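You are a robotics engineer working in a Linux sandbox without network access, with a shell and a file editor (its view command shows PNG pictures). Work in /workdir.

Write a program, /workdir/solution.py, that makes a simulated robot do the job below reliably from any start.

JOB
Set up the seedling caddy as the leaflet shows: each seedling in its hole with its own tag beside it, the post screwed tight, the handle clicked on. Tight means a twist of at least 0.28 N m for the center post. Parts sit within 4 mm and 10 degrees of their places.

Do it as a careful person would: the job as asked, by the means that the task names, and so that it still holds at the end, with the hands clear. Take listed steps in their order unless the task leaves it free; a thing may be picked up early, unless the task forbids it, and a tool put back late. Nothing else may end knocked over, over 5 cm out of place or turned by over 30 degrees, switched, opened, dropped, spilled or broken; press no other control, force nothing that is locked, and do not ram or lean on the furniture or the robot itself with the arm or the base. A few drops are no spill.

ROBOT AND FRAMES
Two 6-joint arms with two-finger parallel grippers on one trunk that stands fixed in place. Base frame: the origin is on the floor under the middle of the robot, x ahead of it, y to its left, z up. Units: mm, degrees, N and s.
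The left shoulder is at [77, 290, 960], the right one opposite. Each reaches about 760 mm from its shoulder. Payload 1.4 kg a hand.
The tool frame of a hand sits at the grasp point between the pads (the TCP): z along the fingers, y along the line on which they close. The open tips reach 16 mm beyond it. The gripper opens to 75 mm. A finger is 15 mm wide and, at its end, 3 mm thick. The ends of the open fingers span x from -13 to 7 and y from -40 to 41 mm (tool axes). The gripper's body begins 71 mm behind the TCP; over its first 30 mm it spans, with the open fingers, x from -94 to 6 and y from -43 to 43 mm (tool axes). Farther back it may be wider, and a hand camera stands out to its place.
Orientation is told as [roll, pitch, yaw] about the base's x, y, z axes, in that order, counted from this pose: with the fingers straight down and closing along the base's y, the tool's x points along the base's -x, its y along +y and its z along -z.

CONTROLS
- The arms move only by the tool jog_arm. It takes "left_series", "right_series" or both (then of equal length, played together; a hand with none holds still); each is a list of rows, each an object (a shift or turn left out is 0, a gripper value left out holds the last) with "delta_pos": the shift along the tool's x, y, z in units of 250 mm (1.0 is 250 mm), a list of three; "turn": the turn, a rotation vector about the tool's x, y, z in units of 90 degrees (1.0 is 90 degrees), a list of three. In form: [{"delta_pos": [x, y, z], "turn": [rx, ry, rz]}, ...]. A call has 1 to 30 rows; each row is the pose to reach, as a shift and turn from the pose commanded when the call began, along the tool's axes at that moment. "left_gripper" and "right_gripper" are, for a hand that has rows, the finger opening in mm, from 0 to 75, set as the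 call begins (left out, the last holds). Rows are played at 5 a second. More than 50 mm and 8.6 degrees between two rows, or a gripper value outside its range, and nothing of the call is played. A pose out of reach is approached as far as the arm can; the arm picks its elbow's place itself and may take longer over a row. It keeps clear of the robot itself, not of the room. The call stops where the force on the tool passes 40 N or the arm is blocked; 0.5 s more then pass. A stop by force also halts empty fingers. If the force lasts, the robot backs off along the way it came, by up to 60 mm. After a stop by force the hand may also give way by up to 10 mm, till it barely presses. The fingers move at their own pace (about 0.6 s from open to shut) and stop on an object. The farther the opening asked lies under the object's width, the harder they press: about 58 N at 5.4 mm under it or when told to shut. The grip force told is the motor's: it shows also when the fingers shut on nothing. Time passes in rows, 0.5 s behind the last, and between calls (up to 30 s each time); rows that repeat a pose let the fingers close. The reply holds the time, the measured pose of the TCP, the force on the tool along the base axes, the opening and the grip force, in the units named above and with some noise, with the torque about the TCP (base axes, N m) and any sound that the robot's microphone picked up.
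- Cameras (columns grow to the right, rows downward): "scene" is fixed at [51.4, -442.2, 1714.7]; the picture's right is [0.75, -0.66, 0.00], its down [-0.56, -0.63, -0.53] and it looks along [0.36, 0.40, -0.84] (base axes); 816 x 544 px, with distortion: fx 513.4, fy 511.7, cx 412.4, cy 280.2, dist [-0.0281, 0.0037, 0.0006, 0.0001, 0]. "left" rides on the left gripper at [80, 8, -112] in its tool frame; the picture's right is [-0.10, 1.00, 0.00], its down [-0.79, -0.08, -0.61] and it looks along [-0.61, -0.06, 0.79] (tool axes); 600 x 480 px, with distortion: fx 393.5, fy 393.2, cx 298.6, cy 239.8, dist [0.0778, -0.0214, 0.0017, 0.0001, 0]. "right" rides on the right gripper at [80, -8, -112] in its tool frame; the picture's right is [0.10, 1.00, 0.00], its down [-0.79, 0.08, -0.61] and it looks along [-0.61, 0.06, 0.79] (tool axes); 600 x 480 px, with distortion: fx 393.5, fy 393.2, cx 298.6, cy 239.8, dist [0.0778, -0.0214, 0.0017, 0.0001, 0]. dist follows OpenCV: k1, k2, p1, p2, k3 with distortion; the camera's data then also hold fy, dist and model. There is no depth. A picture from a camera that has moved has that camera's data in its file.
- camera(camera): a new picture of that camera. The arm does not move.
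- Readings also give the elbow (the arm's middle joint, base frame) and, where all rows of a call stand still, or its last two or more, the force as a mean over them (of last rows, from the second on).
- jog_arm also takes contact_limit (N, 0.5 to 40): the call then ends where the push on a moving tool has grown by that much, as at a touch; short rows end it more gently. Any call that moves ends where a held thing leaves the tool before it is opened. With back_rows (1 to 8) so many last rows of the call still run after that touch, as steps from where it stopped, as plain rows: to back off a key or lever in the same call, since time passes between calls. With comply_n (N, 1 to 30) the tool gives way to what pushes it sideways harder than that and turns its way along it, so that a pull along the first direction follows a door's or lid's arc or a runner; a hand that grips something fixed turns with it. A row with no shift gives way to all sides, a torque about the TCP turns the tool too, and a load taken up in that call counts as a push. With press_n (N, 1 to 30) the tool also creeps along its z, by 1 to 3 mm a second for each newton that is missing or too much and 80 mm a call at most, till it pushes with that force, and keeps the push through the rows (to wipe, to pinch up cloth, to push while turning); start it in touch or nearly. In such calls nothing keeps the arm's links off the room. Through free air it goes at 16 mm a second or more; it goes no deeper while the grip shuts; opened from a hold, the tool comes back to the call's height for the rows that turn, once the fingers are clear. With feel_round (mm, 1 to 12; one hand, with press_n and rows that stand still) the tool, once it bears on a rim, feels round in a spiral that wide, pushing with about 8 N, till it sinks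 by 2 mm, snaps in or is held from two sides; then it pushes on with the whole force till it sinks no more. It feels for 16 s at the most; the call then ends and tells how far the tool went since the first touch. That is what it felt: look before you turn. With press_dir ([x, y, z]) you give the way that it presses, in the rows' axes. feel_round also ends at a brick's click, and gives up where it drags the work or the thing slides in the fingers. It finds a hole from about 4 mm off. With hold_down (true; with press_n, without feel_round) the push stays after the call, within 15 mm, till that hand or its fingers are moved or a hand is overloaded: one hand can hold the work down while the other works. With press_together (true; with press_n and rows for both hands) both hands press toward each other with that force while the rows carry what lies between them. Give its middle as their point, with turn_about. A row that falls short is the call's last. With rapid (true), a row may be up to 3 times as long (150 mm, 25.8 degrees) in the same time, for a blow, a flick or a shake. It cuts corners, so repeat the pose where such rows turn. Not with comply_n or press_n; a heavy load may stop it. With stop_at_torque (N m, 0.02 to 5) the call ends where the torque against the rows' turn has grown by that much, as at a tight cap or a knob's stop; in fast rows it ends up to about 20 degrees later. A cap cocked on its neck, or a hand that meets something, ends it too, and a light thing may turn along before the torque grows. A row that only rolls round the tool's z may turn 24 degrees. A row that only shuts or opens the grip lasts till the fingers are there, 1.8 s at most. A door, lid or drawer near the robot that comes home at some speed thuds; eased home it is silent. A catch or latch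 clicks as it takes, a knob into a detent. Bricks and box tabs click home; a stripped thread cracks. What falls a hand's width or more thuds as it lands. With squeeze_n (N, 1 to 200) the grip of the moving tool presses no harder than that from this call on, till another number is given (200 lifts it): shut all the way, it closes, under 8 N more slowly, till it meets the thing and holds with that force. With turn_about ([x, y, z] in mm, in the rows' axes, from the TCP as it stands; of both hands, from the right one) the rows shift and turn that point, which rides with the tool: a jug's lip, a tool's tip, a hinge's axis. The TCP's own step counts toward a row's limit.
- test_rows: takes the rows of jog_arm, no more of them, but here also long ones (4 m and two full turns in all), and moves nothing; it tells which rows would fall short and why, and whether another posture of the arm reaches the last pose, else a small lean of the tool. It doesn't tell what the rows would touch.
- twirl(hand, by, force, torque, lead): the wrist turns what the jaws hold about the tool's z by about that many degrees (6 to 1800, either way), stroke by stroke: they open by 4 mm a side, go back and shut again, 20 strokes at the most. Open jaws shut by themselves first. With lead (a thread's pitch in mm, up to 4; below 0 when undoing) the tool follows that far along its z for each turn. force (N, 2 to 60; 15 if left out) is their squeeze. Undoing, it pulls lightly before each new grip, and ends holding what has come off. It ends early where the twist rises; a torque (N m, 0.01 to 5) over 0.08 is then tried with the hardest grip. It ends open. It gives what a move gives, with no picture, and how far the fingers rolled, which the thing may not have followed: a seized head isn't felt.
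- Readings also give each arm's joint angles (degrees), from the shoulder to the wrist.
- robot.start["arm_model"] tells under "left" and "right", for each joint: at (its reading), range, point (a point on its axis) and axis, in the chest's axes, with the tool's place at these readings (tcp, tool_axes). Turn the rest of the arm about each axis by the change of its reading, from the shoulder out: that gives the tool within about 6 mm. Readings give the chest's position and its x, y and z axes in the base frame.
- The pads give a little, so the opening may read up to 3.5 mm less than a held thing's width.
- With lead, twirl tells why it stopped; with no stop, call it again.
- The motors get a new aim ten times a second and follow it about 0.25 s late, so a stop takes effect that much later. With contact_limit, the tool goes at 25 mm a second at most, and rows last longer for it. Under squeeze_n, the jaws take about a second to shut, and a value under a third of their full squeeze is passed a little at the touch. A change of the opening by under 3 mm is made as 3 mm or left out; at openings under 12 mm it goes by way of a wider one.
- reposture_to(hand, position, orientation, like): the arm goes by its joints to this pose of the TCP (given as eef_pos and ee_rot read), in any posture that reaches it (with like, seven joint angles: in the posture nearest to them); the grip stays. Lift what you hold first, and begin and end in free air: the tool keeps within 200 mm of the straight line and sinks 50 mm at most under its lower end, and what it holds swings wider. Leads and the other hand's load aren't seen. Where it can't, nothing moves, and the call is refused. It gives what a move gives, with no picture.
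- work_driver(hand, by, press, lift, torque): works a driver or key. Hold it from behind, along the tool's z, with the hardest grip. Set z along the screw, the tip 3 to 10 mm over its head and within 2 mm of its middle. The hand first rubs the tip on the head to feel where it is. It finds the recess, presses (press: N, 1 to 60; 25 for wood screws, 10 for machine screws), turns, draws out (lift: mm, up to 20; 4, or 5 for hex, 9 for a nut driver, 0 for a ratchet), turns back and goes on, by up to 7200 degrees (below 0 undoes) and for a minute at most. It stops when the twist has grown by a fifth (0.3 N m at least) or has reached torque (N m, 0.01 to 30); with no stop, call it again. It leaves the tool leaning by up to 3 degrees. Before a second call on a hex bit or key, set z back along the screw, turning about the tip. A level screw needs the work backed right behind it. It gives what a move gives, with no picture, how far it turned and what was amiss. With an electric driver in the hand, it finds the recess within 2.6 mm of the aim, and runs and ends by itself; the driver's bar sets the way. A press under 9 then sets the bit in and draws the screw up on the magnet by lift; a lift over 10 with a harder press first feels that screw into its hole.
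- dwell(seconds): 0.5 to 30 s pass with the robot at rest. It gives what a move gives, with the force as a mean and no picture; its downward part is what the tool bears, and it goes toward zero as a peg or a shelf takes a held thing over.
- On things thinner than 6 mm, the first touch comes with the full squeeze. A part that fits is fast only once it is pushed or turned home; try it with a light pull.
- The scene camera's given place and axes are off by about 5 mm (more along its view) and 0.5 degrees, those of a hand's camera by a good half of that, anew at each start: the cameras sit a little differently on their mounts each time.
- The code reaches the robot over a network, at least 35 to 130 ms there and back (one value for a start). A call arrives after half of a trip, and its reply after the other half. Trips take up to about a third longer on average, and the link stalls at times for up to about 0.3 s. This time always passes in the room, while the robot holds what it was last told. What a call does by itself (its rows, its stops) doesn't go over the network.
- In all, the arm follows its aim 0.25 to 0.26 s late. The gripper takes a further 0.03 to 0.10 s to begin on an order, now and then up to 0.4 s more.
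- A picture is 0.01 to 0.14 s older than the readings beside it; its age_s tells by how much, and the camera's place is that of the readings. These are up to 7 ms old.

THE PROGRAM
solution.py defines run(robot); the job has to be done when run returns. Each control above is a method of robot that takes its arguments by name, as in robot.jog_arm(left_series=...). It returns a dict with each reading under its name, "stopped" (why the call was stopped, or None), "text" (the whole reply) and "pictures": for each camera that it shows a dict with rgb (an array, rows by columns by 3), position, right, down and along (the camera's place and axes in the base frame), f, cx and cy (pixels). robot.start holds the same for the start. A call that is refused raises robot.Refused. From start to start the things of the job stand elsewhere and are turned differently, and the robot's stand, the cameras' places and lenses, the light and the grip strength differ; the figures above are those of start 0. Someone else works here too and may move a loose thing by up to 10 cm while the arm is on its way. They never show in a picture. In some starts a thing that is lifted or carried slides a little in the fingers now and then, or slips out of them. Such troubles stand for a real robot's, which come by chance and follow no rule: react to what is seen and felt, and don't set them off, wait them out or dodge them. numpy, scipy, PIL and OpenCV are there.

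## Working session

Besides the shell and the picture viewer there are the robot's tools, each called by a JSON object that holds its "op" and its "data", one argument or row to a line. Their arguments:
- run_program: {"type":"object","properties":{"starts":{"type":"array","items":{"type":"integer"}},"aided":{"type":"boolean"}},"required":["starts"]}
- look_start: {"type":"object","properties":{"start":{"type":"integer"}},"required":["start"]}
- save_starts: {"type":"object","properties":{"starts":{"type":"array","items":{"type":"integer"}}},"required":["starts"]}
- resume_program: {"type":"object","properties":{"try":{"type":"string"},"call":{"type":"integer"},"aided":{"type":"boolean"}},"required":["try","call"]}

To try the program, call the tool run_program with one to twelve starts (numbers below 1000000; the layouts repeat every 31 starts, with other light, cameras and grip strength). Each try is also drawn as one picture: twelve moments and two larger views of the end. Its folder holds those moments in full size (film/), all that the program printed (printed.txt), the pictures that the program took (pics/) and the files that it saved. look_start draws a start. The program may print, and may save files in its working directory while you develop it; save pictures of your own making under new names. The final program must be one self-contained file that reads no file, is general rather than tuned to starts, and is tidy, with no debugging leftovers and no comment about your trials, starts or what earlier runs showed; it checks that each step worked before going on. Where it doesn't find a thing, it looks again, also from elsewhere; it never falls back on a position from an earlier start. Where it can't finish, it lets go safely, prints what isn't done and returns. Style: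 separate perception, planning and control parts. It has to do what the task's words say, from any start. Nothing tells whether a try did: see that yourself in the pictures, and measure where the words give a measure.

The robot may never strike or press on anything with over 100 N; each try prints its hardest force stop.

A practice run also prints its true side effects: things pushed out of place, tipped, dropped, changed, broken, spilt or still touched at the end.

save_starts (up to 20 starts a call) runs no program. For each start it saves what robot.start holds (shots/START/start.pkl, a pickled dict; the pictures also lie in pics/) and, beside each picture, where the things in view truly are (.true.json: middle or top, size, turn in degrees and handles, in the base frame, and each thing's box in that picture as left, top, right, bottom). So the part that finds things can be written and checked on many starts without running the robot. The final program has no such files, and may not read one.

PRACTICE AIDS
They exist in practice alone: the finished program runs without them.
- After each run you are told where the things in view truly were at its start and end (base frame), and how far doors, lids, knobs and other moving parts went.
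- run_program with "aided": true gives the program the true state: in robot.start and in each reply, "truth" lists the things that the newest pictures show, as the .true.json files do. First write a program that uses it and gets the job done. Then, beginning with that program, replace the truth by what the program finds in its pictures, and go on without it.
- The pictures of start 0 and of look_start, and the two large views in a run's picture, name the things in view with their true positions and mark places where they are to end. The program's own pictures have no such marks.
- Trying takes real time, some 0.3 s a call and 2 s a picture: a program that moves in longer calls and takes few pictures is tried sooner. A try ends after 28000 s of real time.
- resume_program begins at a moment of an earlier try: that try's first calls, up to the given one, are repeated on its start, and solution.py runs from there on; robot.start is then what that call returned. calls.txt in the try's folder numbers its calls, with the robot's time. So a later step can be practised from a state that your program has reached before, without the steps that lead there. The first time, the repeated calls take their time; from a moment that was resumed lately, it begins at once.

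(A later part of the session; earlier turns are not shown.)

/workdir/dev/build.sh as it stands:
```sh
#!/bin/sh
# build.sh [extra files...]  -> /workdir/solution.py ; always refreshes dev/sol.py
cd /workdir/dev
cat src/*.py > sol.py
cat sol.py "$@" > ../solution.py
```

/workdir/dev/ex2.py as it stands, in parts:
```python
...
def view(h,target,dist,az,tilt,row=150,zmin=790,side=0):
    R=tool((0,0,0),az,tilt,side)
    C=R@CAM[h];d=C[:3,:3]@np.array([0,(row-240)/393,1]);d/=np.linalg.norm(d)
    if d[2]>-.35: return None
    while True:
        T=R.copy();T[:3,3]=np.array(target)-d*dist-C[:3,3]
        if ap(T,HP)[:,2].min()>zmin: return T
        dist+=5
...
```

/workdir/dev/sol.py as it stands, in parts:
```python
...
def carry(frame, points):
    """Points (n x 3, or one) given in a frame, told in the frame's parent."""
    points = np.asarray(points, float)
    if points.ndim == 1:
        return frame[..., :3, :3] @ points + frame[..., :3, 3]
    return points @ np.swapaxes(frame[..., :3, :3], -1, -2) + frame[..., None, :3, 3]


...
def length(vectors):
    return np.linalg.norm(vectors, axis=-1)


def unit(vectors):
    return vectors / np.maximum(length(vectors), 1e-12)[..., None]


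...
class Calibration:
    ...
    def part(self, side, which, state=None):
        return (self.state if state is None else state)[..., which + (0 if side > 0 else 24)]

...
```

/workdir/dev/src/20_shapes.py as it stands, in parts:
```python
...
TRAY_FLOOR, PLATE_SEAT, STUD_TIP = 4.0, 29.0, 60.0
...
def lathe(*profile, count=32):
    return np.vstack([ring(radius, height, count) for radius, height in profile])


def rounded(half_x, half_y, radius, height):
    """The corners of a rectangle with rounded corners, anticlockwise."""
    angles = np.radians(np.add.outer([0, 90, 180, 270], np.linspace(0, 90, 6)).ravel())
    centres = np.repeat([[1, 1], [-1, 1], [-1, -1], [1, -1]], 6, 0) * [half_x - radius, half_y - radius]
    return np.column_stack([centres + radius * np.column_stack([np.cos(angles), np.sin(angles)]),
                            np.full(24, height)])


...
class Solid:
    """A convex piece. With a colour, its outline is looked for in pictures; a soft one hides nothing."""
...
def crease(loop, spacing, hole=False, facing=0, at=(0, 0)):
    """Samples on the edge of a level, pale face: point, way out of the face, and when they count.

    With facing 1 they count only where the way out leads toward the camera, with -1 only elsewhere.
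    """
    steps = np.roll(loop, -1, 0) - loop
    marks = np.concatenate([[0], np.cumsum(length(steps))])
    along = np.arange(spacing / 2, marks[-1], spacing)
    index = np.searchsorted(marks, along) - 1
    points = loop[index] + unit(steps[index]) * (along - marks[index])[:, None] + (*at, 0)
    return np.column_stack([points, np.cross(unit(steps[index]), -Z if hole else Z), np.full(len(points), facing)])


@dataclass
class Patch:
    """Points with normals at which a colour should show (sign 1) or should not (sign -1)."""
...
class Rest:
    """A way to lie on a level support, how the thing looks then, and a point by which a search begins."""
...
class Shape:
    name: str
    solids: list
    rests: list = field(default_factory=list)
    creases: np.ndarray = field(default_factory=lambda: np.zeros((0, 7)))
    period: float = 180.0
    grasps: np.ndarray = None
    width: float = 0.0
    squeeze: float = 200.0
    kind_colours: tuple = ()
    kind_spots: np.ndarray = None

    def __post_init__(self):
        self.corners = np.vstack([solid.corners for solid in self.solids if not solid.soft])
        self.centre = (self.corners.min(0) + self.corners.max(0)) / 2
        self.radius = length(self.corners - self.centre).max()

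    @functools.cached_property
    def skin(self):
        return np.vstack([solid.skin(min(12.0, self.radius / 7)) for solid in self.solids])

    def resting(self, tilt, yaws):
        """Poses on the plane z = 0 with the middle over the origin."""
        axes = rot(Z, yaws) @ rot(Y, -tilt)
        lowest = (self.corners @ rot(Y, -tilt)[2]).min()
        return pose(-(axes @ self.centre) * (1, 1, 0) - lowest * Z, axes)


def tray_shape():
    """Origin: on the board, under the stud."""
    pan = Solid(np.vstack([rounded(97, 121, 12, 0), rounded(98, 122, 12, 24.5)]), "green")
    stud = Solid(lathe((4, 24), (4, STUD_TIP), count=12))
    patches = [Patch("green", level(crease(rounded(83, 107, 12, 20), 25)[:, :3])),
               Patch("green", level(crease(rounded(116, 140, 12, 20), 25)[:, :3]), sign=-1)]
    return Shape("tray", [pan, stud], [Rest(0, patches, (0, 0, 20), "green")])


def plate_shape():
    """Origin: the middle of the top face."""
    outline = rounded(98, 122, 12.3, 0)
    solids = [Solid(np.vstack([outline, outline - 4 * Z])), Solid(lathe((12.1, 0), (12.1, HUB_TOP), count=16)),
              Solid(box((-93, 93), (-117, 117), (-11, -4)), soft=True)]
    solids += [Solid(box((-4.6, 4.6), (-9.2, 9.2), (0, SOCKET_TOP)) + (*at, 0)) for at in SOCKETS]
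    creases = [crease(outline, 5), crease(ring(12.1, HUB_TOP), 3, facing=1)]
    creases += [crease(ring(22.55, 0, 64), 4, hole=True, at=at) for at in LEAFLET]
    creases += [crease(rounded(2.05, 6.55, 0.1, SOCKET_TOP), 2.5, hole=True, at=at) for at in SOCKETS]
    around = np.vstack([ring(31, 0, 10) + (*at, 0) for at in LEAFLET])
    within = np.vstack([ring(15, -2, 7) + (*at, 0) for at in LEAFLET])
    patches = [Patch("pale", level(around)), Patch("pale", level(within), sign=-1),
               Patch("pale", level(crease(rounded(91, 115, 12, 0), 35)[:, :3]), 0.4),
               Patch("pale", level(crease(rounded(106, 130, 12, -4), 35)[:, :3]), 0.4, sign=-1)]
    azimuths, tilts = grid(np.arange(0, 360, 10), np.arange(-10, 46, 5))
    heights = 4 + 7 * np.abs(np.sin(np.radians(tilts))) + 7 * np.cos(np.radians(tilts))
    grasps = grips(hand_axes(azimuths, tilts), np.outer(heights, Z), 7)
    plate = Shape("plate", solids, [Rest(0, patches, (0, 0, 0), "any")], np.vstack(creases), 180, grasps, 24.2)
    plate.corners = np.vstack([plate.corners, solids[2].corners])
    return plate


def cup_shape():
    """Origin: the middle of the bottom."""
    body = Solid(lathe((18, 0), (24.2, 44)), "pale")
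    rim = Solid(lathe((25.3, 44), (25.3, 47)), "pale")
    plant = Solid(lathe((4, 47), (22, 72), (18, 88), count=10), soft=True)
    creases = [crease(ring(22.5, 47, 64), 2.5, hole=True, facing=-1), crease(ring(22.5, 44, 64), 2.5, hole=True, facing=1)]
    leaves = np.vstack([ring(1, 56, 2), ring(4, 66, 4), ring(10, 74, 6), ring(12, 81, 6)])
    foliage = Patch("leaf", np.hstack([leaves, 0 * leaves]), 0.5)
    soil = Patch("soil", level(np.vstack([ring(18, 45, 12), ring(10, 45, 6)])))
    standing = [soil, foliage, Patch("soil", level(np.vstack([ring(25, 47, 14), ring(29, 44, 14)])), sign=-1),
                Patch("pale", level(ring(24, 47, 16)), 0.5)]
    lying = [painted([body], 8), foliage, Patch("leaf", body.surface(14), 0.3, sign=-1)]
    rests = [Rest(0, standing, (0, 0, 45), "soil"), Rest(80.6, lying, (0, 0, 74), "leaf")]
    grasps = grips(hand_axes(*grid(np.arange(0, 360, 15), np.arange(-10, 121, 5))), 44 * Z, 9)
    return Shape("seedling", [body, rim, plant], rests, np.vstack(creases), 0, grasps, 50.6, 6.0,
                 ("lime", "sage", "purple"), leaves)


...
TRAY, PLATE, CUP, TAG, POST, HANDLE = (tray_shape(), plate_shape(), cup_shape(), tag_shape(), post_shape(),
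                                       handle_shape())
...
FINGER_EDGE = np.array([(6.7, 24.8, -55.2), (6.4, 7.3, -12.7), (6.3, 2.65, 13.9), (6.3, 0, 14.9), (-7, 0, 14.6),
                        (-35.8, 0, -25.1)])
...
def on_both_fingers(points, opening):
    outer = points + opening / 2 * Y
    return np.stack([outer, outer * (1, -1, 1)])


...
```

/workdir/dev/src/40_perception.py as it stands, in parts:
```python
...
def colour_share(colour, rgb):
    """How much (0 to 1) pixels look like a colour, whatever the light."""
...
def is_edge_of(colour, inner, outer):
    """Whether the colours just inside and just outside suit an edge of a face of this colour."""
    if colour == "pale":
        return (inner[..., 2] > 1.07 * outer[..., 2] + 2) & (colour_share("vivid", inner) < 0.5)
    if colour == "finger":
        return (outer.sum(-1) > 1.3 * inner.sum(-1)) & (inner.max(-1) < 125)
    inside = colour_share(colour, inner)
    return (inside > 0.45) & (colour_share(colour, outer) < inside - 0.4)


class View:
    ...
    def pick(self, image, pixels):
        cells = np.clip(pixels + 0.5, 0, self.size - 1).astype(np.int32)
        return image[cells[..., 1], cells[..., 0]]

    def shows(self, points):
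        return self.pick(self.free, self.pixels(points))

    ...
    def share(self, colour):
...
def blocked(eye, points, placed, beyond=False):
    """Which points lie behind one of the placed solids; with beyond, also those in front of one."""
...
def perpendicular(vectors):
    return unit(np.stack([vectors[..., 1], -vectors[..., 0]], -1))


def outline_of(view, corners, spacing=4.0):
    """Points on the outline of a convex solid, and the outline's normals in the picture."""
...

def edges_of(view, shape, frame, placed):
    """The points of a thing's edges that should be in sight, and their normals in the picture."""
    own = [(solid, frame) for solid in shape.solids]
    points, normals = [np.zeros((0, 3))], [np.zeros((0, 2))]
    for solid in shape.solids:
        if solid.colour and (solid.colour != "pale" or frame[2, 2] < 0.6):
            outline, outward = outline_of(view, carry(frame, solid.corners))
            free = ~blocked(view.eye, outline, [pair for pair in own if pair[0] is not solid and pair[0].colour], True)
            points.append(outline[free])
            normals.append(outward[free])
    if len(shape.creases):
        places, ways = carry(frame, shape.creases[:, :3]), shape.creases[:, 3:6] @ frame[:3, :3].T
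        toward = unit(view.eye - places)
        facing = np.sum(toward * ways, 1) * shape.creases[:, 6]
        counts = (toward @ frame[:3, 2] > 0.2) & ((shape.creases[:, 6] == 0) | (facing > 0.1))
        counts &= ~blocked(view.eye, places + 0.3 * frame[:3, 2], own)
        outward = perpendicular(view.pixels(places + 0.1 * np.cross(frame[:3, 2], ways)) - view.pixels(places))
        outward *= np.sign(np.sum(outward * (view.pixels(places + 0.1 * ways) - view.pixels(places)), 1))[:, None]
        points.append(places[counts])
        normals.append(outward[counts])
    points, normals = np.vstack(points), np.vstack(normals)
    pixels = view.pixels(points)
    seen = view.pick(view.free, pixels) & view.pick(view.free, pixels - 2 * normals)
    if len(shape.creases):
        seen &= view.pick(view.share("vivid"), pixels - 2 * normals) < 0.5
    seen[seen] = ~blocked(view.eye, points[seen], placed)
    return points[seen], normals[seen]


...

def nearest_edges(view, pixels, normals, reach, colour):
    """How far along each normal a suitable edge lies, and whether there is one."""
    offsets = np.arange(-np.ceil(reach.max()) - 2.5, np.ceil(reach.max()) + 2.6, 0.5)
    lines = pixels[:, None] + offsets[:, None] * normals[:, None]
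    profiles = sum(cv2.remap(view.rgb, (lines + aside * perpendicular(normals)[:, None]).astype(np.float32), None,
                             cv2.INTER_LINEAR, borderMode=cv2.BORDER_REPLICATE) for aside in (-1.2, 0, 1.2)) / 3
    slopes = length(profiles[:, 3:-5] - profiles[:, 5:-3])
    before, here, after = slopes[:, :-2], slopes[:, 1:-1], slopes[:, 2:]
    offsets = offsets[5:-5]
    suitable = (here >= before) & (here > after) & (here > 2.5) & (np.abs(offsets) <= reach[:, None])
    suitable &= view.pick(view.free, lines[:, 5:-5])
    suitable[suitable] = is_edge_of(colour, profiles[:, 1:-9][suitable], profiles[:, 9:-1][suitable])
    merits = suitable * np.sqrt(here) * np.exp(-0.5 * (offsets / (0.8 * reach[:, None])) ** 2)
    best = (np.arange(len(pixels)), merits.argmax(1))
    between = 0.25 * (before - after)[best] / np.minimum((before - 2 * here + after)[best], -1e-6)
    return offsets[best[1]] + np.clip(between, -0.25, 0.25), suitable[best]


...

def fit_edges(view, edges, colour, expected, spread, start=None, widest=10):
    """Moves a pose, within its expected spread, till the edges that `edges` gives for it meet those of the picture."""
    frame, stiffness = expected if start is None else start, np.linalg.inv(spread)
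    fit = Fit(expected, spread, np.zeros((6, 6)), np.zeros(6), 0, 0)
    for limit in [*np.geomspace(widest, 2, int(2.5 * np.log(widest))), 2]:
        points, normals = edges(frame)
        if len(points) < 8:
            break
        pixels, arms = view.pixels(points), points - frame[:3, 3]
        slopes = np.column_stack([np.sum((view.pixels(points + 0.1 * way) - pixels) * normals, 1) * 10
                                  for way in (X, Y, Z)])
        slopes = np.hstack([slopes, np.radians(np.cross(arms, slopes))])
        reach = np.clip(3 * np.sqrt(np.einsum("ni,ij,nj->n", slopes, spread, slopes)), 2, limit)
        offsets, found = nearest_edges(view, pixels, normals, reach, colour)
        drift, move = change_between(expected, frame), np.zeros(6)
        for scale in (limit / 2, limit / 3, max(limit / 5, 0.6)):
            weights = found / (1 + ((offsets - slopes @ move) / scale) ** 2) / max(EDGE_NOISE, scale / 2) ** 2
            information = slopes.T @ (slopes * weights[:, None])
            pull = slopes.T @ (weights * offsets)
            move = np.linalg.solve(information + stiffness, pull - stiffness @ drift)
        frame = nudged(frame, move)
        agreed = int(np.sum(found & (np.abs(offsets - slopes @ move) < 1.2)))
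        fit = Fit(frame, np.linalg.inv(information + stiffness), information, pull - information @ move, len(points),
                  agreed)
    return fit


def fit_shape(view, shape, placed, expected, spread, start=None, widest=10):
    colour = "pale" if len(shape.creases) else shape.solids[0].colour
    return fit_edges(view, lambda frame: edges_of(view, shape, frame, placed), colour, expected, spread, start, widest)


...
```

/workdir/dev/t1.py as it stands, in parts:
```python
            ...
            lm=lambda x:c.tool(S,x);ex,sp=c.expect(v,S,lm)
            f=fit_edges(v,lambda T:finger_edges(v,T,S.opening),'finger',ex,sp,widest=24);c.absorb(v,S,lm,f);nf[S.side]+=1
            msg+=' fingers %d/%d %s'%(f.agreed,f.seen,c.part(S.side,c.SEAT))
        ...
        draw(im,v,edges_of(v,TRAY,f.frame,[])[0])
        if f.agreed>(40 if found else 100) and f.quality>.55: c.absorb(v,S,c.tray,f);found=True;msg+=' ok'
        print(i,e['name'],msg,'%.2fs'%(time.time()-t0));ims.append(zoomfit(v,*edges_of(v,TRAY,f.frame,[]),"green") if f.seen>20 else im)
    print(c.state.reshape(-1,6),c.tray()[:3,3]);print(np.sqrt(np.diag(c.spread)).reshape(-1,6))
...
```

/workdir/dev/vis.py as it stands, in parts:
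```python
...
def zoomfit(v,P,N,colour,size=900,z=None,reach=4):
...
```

View /workdir/v/m.png

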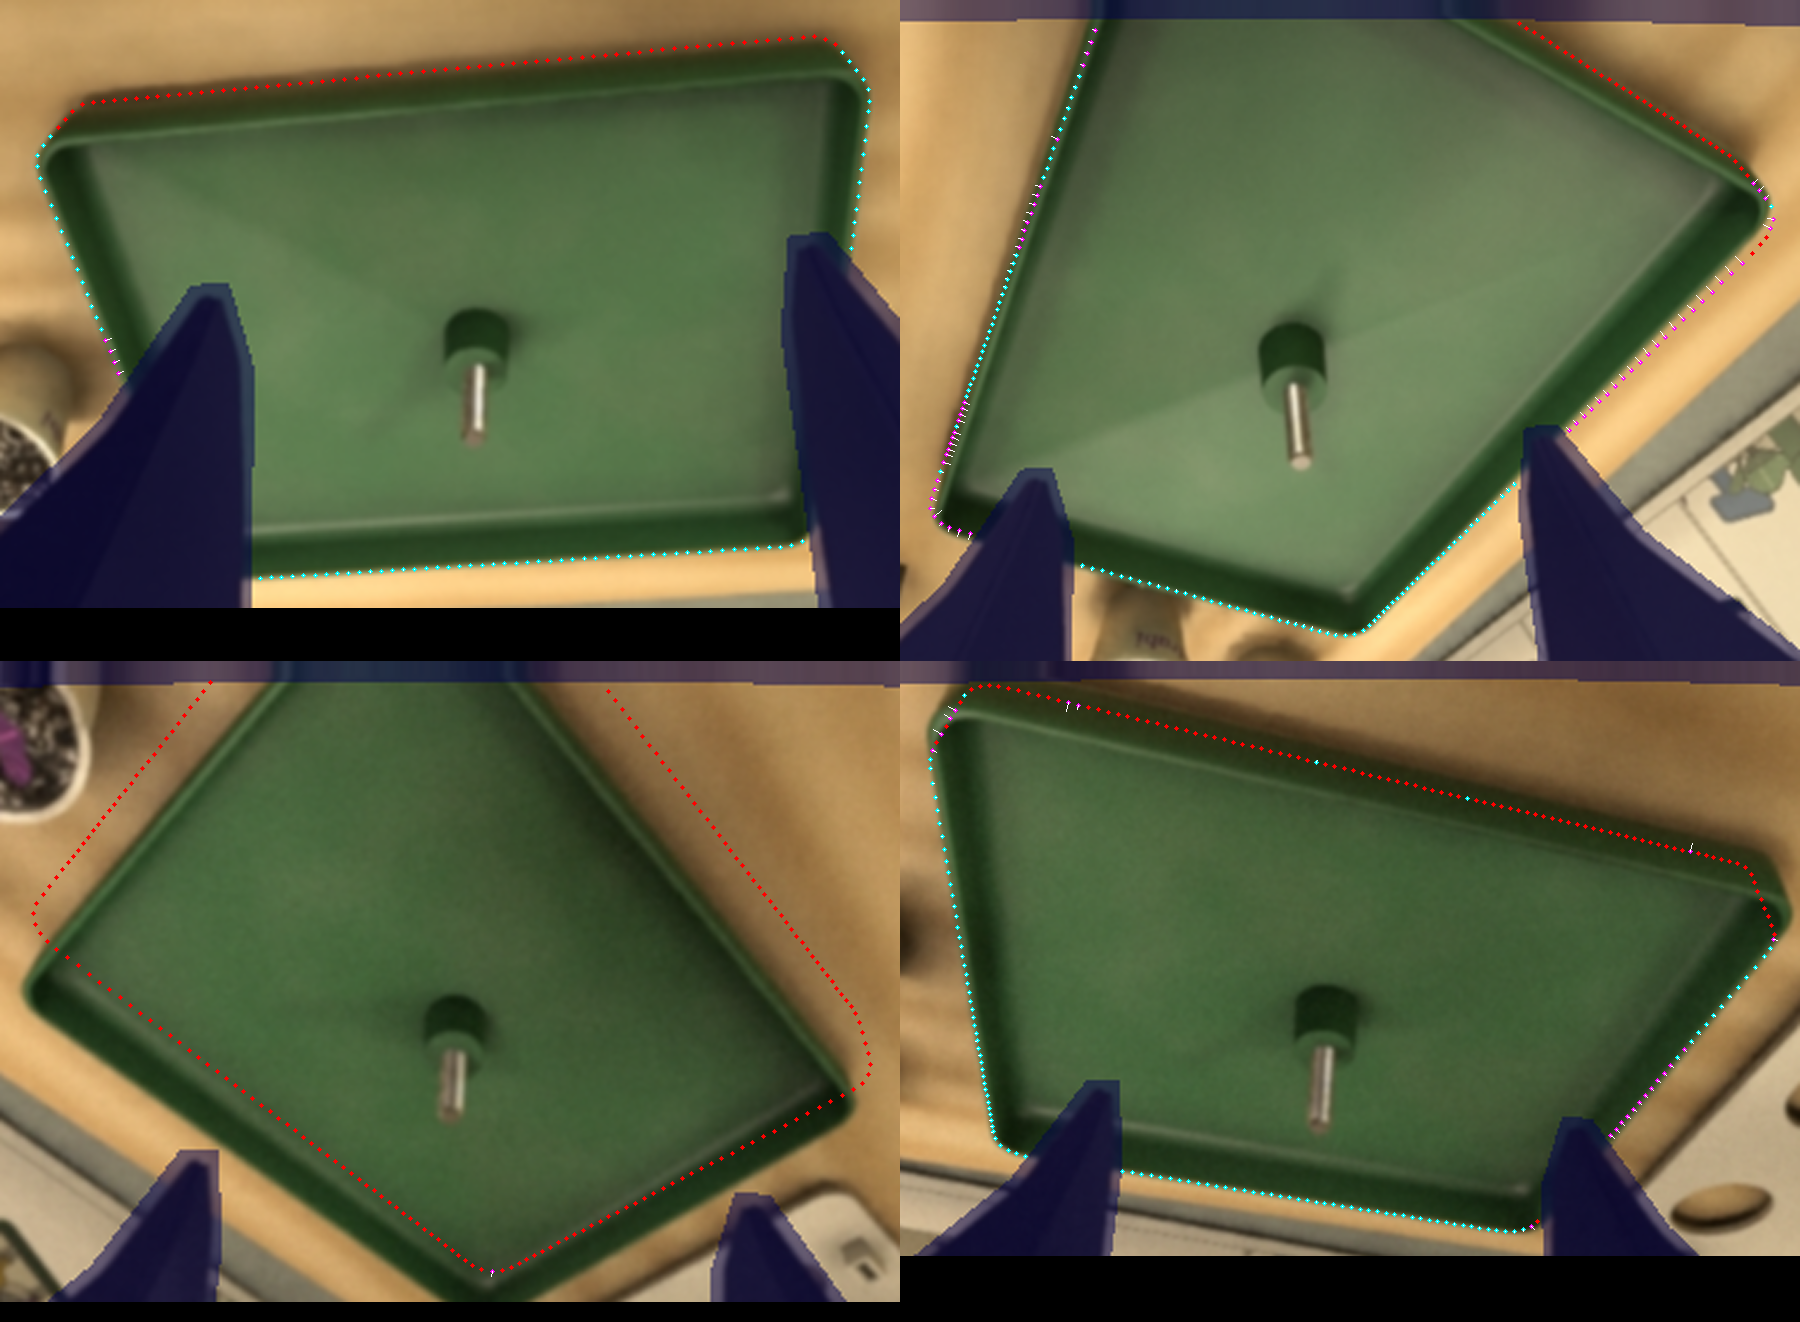

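```bash
cd /workdir/dev; python3 - <<'E'
p='src/40_perception.py';s=open(p).read()
a=s.index('def edges_of(');b=s.index('@dataclass\nclass Fit')
s=s[:a]+'''def creases_of(view, shape, frame):
    """Points on the edges of a thing's pale, level faces that it does not hide itself, and their normals."""
    points, ways, up = carry(frame, shape.creases[:, :3]), shape.creases[:, 3:6] @ frame[:3, :3].T, frame[:3, 2]
    toward, pixels = unit(view.eye - points), view.pixels(points)
    normals = perpendicular(view.pixels(points + 0.1 * np.cross(up, ways)) - pixels)
    normals *= np.sign(np.sum(normals * (view.pixels(points + 0.1 * ways) - pixels), 1))[:, None]
    counts = (toward @ up > 0.2) & ((shape.creases[:, 6] == 0) | (np.sum(toward * ways, 1) * shape.creases[:, 6] > 0.1))
    counts &= ~blocked(view.eye, points + 0.3 * up, [(solid, frame) for solid in shape.solids])
    return points[counts], normals[counts]


def edges_of(view, shape, frame, placed):
    """The edges of a thing that should be in sight: points, their normals in the picture, and their colours."""
    parts = [(*creases_of(view, shape, frame), "pale")] if len(shape.creases) else []
    for solid in shape.solids:
        if solid.colour and (solid.colour != "pale" or frame[2, 2] < 0.6):
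            points, normals = outline_of(view, carry(frame, solid.corners))
            alike = [(other, frame) for other in shape.solids if other is not solid and other.colour == solid.colour]
            free = ~blocked(view.eye, points, alike, beyond=True)
            parts.append((points[free], normals[free], solid.colour))
    points, normals = (np.vstack([part[column] for part in parts]) for column in (0, 1))
    colours = np.repeat([part[2] for part in parts], [len(part[0]) for part in parts])
    pixels = view.pixels(points)
    seen = view.pick(view.free, pixels + normals) & view.pick(view.free, pixels - 2 * normals)
    if len(shape.creases):
        seen &= view.pick(view.share("vivid"), pixels - 2 * normals) < 0.5
    seen[seen] = ~blocked(view.eye, points[seen], placed)
    return points[seen], normals[seen], colours[seen]


def finger_edges(view, tool, opening):
    counts = (14, 10, 1, 4, 16)
    runs = [np.linspace(start, end, count + 2)[1:-1] for start, end, count in zip(FINGER_EDGE, FINGER_EDGE[1:], counts)]
    ahead = np.vstack(runs) + 0.01 * np.repeat(np.diff(FINGER_EDGE, axis=0), counts, 0)
    points, ahead = (carry(tool, on_both_fingers(row, opening).reshape(-1, 3)) for row in (np.vstack(runs), ahead))
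    normals = perpendicular(view.pixels(ahead) - view.pixels(points)) * np.repeat([-1, 1], sum(counts))[:, None]
    seen = view.shows(points)
    return points[seen], normals[seen], np.full(seen.sum(), "finger")


def nearest_edges(view, pixels, normals, reach, colours):
    """How far along each normal a suitable edge lies, and whether there is one."""
    offsets = np.arange(-np.ceil(reach.max()) - 2.5, np.ceil(reach.max()) + 2.6, 0.5)
    lines = pixels[:, None] + offsets[:, None] * normals[:, None]
    profiles = sum(cv2.remap(view.rgb, (lines + aside * perpendicular(normals)[:, None]).astype(np.float32), None,
                             cv2.INTER_LINEAR, borderMode=cv2.BORDER_REPLICATE) for aside in (-1.2, 0, 1.2)) / 3
    inner, outer, offsets = profiles[:, 3:-5], profiles[:, 5:-3], offsets[5:-5]
    # The cross product of two colours is blind to shadows.
    by_brightness = np.isin(colours, ("pale", "finger"))[:, None]
    slopes = np.where(by_brightness, length(inner - outer), length(np.cross(inner, outer)) / 25)
    before, here, after = slopes[:, :-2], slopes[:, 1:-1], slopes[:, 2:]
    suitable = (here >= before) & (here > after) & (here > 2.5) & (np.abs(offsets) <= reach[:, None])
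    suitable &= view.pick(view.free, lines[:, 5:-5])
    for colour in set(colours):
        peaks = suitable & (colours == colour)[:, None]
        suitable[peaks] = is_edge_of(colour, profiles[:, 1:-9][peaks], profiles[:, 9:-1][peaks])
    merits = suitable * np.sqrt(here) * np.exp(-0.5 * (offsets / (0.8 * reach[:, None])) ** 2)
    best = (np.arange(len(pixels)), merits.argmax(1))
    between = 0.25 * (before - after)[best] / np.minimum((before - 2 * here + after)[best], -1e-6)
    return offsets[best[1]] + np.clip(between, -0.25, 0.25), suitable[best]


'''+s[b:]
s=s.replace("def fit_edges(view, edges, colour, expected,","def fit_edges(view, edges, expected,").replace("points, normals = edges(frame)","points, normals, colours = edges(frame)").replace("normals, reach, colour)\n        drift","normals, reach, colours)\n        drift")
s=s.replace('''    colour = "pale" if len(shape.creases) else shape.solids[0].colour
    return fit_edges(view, lambda frame: edges_of(view, shape, frame, placed), colour, expected,''','''    return fit_edges(view, lambda frame: edges_of(view, shape, frame, placed), expected,''')
s=s.replace('''    inside = colour_share(colour, inner)
''','''    if colour == "steel":
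        return is_edge_of("green", outer, inner)
    inside = colour_share(colour, inner)
''')
open(p,'w').write(s)
p='src/20_shapes.py';s=open(p).read()
s=s.replace("stud = Solid(lathe((4, 24), (4, STUD_TIP), count=12))",'stud = Solid(lathe((4, 24), (4, STUD_TIP), count=16), "steel")')
open(p,'w').write(s)
s=open('t1.py').read()
s=s.replace("'finger',","").replace("        if f.agreed>(40","        zi=zoomfit(v,*edges_of(v,TRAY,f.frame,[])) if f.seen>20 else im\n        if f.agreed>(40").replace('zoomfit(v,*edges_of(v,TRAY,f.frame,[]),"green") if f.seen>20 else im)','zi)')
open('t1.py','w').write(s)
E
./build.sh; python3 t1.py 009_start30 | cut -c1-200
```

```text
009_start30 [464.  80.]
0 start  fingers 83/90 [ 0.32 -1.69  1.95  0.1  -0.15  0.01] tray sc 0.82 103/173 d [-29.15   1.14  -9.07   0.24   4.46  -0.15] maha 5.3 ok 0.12s
1 start  fingers 84/90 [ 1.8  -1.82  0.11 -0.21  0.14  0.15] tray sc 0.00 53/81 d [-37.11  17.39 -11.53   0.17   2.5    0.78] maha 3.1 ok 0.07s
2 tray  fingers 85/90 [ 0.41 -1.6   2.03  0.13 -0.21  0.03] tray sc 0.00 144/205 d [ 0.09  4.64  0.72  0.27 -0.28  0.05] maha 7.6 ok 0.06s
3 tray  fingers 80/90 [ 0.47 -1.62  2.05  0.12 -0.24  0.02] tray sc 0.00 132/171 d [-1.33 -2.71  0.13 -0.03 -0.22  0.03] maha 14.1 ok 0.06s
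4 tray  tray sc 0.00 47/213 d [-0.28 -0.38 -0.72  0.15 -0.01 -0.08] maha 4.2 0.05s
5 survey  tray sc 0.00 21/123 d [-2.88  5.47 -6.28  0.7   0.5   0.3 ] maha 51.0 0.05s
6 plate  tray sc 0.00 25/82 d [-1.96  2.76 -1.18  0.12 -0.07 -0.05] maha 5.4 0.04s
7 plate  tray sc 0.00 0/0 d [0. 0. 0. 0. 0. 0.] maha 0.0 0.02s
8 post  tray sc 0.00 8/51 d [-1.81 -2.44  0.92 -0.17 -0.02 -0.09] maha 6.6 0.04s
9 post  tray sc 0.00 33/118 d [-7.17 -3.02 -3.05  0.09  0.03 -0.03] maha 21.2 0.05s
10 handle  tray sc 0.00 0/9 d [0. 0. 0. 0. 0. 0.] maha 0.0 0.03s
11 handle  tray sc 0.00 0/0 d [0. 0. 0. 0. 0. 0.] maha 0.0 0.02s
12 tray  fingers 81/90 [ 1.76 -1.86  0.02 -0.23  0.18  0.15] tray sc 0.00 181/205 d [-0.15 -7.12  7.46 -0.13  0.5  -0.03] maha 10.3 ok 0.07s
13 tray  fingers 81/90 [ 1.68 -1.98 -0.03 -0.26  0.22  0.12] tray sc 0.00 167/245 d [ 0.99  0.75 -0.19  0.12  0.39 -0.17] maha 16.1 ok 0.07s
14 survey  tray sc 0.00 39/103 d [ 1.95  0.43  2.93  0.17 -0.24 -0.07] maha 9.6 0.04s
15 survey  tray sc 0.00 74/123 d [-1.97 -3.19 -3.61 -0.47  0.17  0.09] maha 28.8 ok 0.04s
16 survey  tray sc 0.00 0/0 d [0. 0. 0. 0. 0. 0.] maha 0.0 0.02s
17 cup  tray sc 0.00 74/159 d [-1.65  0.71 -0.95 -0.15  0.04  0.1 ] maha 11.0 0.04s
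18 cup  tray sc 0.00 7/73 d [0.08 0.7  0.49 0.06 0.01 0.01] maha 0.9 0.04s
19 tag  tray sc 0.00 25/57 d [0.62 1.63 1.74 0.04 0.06 0.04] maha 12.9 0.04s
20 lying  tray sc 0.00 0/0 d [0. 0. 0. 0. 0. 0.] maha 0.0 0.02s
21 lying  tray sc 0.00 1/24 d [ 0.06  0.15  0.23  0.02 -0.01  0.  ] maha 0.0 0.04s
[[-0.88 -1.71  2.26 -3.96  2.06  0.44]
 [ 0.    0.12 -0.03 -0.47 -0.01  0.  ]
 [ 0.64 -1.65  2.22  0.11 -0.37  0.02]
 [ 0.    0.   -0.    0.   -0.    0.  ]
 [-0.45  0.96 -2.11 -2.49  1.08 -1.  ]
 [ 0.    1.07 -0.04 -0.17 -0.03  0.  ]
 [ 2.02 -1.85  0.12 -0.23  0.03  0.17]
 [ 0.    0.    0.    0.   -0.   -0.  ]
 [-0.69 10.11 -0.12  0.04  0.06  1.21]
 [ 0.    0.    0.    0.    0.    0.  ]] [489.31  90.11 749.88]
[[0.2  0.51 0.64 0.33 0.16 0.28]
 [0.01 0.47 0.4  0.97 0.5  0.01]
 [0.16 0.38 0.18 0.08 0.08 0.13]
 [0.35 0.35 0.35 0.08 0.08 0.08]
 [0.19 0.39 0.47 0.26 0.12 0.24]
 [0.01 0.45 0.4  0.98 0.5  0.01]
 [0.17 0.38 0.19 0.08 0.08 0.13]
 [0.35 0.35 0.35 0.08 0.08 0.08]
 [1.34 1.62 0.3  0.05 0.05 0.23]
 [0.4  0.4  1.   0.3  0.3  0.6 ]]
```

View /workdir/v/m.png

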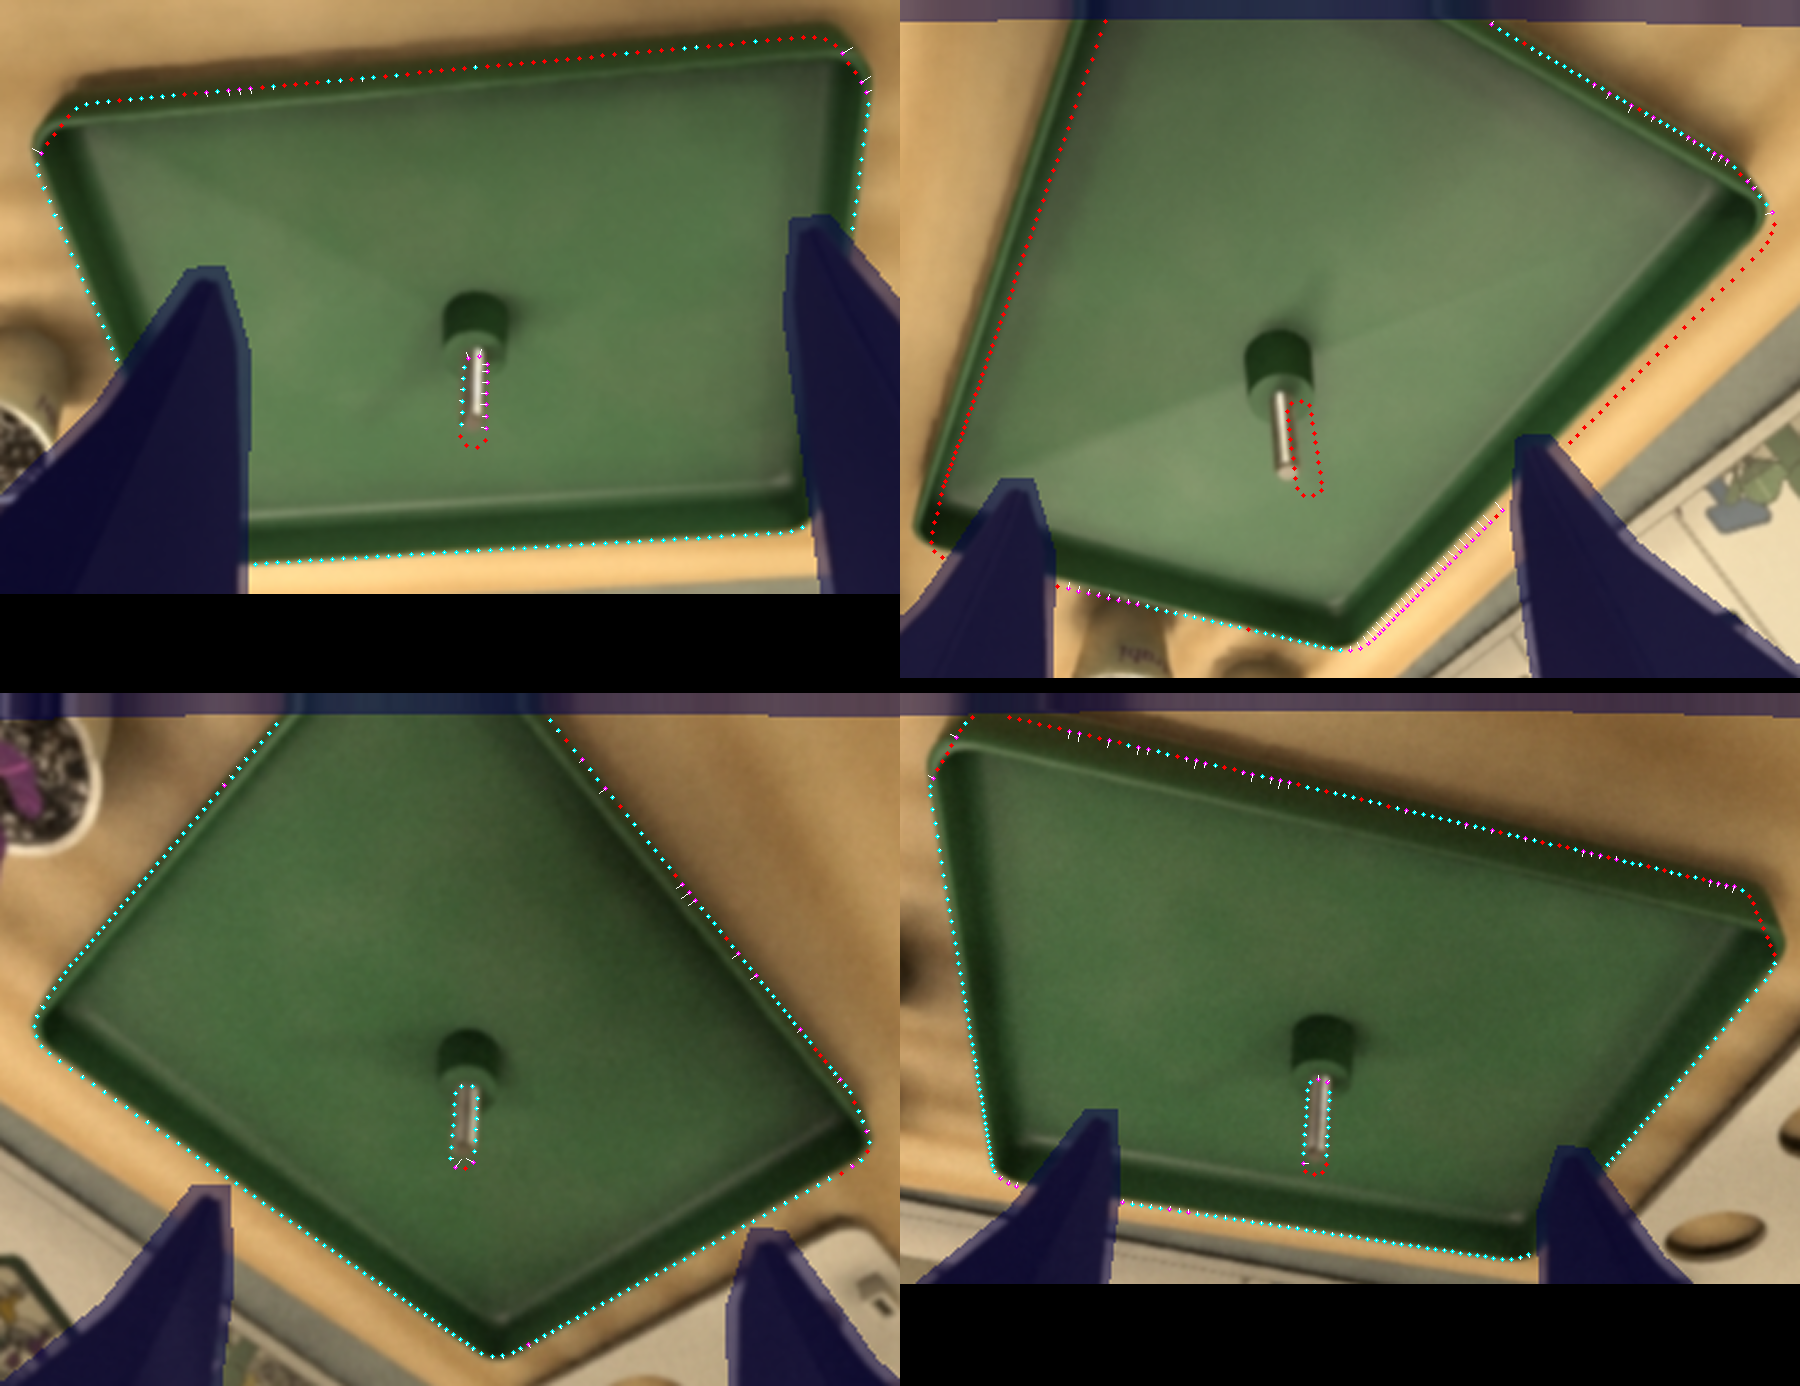

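```bash
cd /workdir/dev; python3 - <<'E'
p='src/40_perception.py';s=open(p).read()
a=s.index('def creases_of(');b=s.index('def finger_edges')
s=s[:a]+'''def creases_of(view, creases, frame, own):
    """Points on the edges of a thing's level faces that it does not hide itself, and their normals."""
    points, ways, up = carry(frame, creases[:, :3]), creases[:, 3:6] @ frame[:3, :3].T, frame[:3, 2]
    toward, pixels = unit(view.eye - points), view.pixels(points)
    normals = perpendicular(view.pixels(points + 0.1 * np.cross(up, ways)) - pixels)
    normals *= np.sign(np.sum(normals * (view.pixels(points + 0.1 * ways) - pixels), 1))[:, None]
    counts = (toward @ up > 0.2) & ((creases[:, 6] == 0) | (np.sum(toward * ways, 1) * creases[:, 6] > 0.03))
    counts &= ~blocked(view.eye, points + 0.3 * up, own)
    return points[counts], normals[counts]


def edges_of(view, shape, frame, placed):
    """The edges of a thing that should be in sight: points, their normals in the picture, and their colours."""
    own = [(solid, frame) for solid in shape.solids]
    parts = [(*creases_of(view, creases, frame, own), colour) for colour, creases in shape.creases.items()]
    for solid in shape.solids:
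        if solid.colour and (solid.colour != "pale" or frame[2, 2] < 0.6):
            points, normals = outline_of(view, carry(frame, solid.corners))
            free = ~blocked(view.eye, points, [pair for pair in own if pair[0] is not solid and pair[0].colour], True)
            parts.append((points[free], normals[free], solid.colour))
    points, normals = (np.vstack([part[column] for part in parts]) for column in (0, 1))
    colours = np.repeat([part[2] for part in parts], [len(part[0]) for part in parts])
    pixels = view.pixels(points)
    seen = view.pick(view.free, pixels + normals) & view.pick(view.free, pixels - 2 * normals)
    seen &= (colours != "pale") | (view.pick(view.share("vivid"), pixels - 2 * normals) < 0.5)
    seen[seen] = ~blocked(view.eye, points[seen], placed)
    return points[seen], normals[seen], colours[seen]


'''+s[b:]
s=s.replace('''    if colour == "steel":''','''    if colour == "rim":
        return (inner[..., 1] > 1.07 * outer[..., 1]) & (colour_share("green", inner) > 0.5)
    if colour == "steel":''').replace('("pale", "finger"))','("pale", "rim", "finger"))')
s=s.replace('''slopes)), 2, limit)
''','''slopes)), 2, limit)
        reach[colours == "rim"] *= limit < 7
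''').replace("(offsets / (0.8 * reach[:, None])) ** 2","(offsets / (0.8 * reach[:, None] + 0.01)) ** 2")
open(p,'w').write(s)
p='src/20_shapes.py';s=open(p).read()
s=s.replace("creases: np.ndarray = field(default_factory=lambda: np.zeros((0, 7)))","creases: dict = field(default_factory=dict)")
s=s.replace('rounded(98, 122, 12, 24.5)]), "green")','rim]))').replace('    pan = Solid(','    rim = rounded(98, 122, 12, 24.5)\n    pan = Solid(')
s=s.replace('''[Rest(0, patches, (0, 0, 20), "green")])''','''[Rest(0, patches, (0, 0, 20), "green")],
                 {"green": crease(rim, 4, facing=-1), "rim": crease(rim, 4, facing=1)})''')
s=s.replace('np.vstack(creases), 180','{"pale": np.vstack(creases)}, 180').replace('np.vstack(creases), 0,','{"pale": np.vstack(creases)}, 0,').replace("a level, pale face","a level face")
open(p,'w').write(s)
E
./build.sh; python3 t1.py 009_start30 | cut -c1-200
```

```text
009_start30 [464.  80.]
0 start  fingers 83/90 [ 0.32 -1.69  1.95  0.1  -0.15  0.01] tray sc 0.82 158/170 d [-34.13   1.37  -7.05   0.09   2.47  -0.23] maha 1.2 ok 0.13s
1 start  fingers 84/90 [ 1.8  -1.82  0.11 -0.21  0.14  0.15] tray sc 0.00 77/79 d [-24.22   2.13  -1.41   0.98   2.63   1.54] maha 2.5 ok 0.08s
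2 tray  fingers 85/90 [ 0.41 -1.67  2.03  0.12 -0.21  0.01] tray sc 0.00 192/202 d [ 0.69  0.55 -0.11 -0.13 -0.   -0.1 ] maha 2.9 ok 0.08s
3 tray  fingers 81/90 [ 0.43 -1.59  2.03  0.13 -0.22  0.04] tray sc 0.00 181/191 d [-0.27 -1.47  0.19 -0.08 -0.12 -0.07] maha 4.6 ok 0.08s
4 tray  tray sc 0.00 158/192 d [-0.82 -0.33 -0.71 -0.01  0.17  0.  ] maha 3.4 ok 0.06s
5 survey  tray sc 0.00 130/137 d [ 0.26  5.53 -2.71  0.45  0.24 -0.01] maha 34.5 ok 0.06s
6 plate  tray sc 0.00 54/55 d [-1.24  0.7  -0.94  0.07  0.04 -0.08] maha 4.5 ok 0.05s
7 plate  tray sc 0.00 0/0 d [0. 0. 0. 0. 0. 0.] maha 0.0 0.03s
8 post  tray sc 0.00 43/43 d [-1.58 -0.27 -0.5  -0.04 -0.03 -0.02] maha 6.0 ok 0.05s
9 post  tray sc 0.00 34/35 d [ 0.91  0.24  0.82 -0.02 -0.03  0.  ] maha 6.2 0.05s
10 handle  tray sc 0.00 9/9 d [-0.2  -0.06 -0.2   0.02  0.   -0.01] maha 0.2 0.04s
11 handle  tray sc 0.00 0/0 d [0. 0. 0. 0. 0. 0.] maha 0.0 0.03s
12 tray  fingers 81/90 [ 1.78 -1.79  0.02 -0.21  0.17  0.17] tray sc 0.00 186/210 d [-2.88  6.65  0.37  0.4  -0.61 -0.49] maha 12.8 ok 0.08s
13 tray  fingers 80/90 [ 1.73 -1.77 -0.06 -0.22  0.21  0.18] tray sc 0.00 199/211 d [0.32 1.04 1.1  0.08 0.2  0.08] maha 11.1 ok 0.08s
14 survey  tray sc 0.00 129/139 d [-0.8  -0.19 -0.39  0.    0.03  0.09] maha 1.6 ok 0.06s
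15 survey  tray sc 0.00 123/135 d [-0.77 -1.6  -1.36 -0.17  0.09  0.05] maha 7.9 ok 0.06s
16 survey  tray sc 0.00 0/0 d [0. 0. 0. 0. 0. 0.] maha 0.0 0.03s
17 cup  tray sc 0.00 131/146 d [-0.38  0.94  0.39  0.19  0.1   0.05] maha 4.9 ok 0.06s
18 cup  tray sc 0.00 34/50 d [-0.47 -1.02 -1.22 -0.11  0.05  0.01] maha 7.0 0.05s
19 tag  tray sc 0.00 50/51 d [ 0.34 -0.08  0.04 -0.02  0.02 -0.01] maha 0.4 ok 0.06s
20 lying  tray sc 0.00 0/0 d [0. 0. 0. 0. 0. 0.] maha 0.0 0.04s
21 lying  tray sc 0.00 0/27 d [0. 0. 0. 0. 0. 0.] maha 0.0 0.06s
[[  0.3   -0.66  -0.45  -0.94   0.93   0.6 ]
 [  0.     0.87   0.1   -0.05   0.09   0.  ]
 [  0.51  -1.74   2.01   0.09  -0.24  -0.01]
 [  0.08  -0.02   0.06  -0.01  -0.01   0.01]
 [  0.22  -0.53  -0.55  -0.82   1.07   1.05]
 [  0.     0.96   0.08   0.21  -0.03   0.  ]
 [  1.99  -1.53   0.03  -0.16   0.09   0.26]
 [ -0.02  -0.    -0.    -0.    -0.     0.  ]
 [-20.36  -0.44   0.1    0.01   0.19   0.01]
 [  0.     0.     0.     0.     0.     0.  ]] [469.64  79.56 750.1 ]
[[0.13 0.3  0.31 0.19 0.1  0.16]
 [0.01 0.39 0.38 0.94 0.5  0.01]
 [0.14 0.32 0.17 0.06 0.06 0.12]
 [0.35 0.35 0.35 0.08 0.08 0.08]
 [0.1  0.32 0.34 0.18 0.09 0.18]
 [0.01 0.37 0.39 0.97 0.5  0.01]
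 [0.16 0.36 0.18 0.07 0.08 0.13]
 [0.35 0.35 0.35 0.08 0.08 0.08]
 [0.64 0.91 0.29 0.04 0.04 0.13]
 [0.4  0.4  1.   0.3  0.3  0.6 ]]
```

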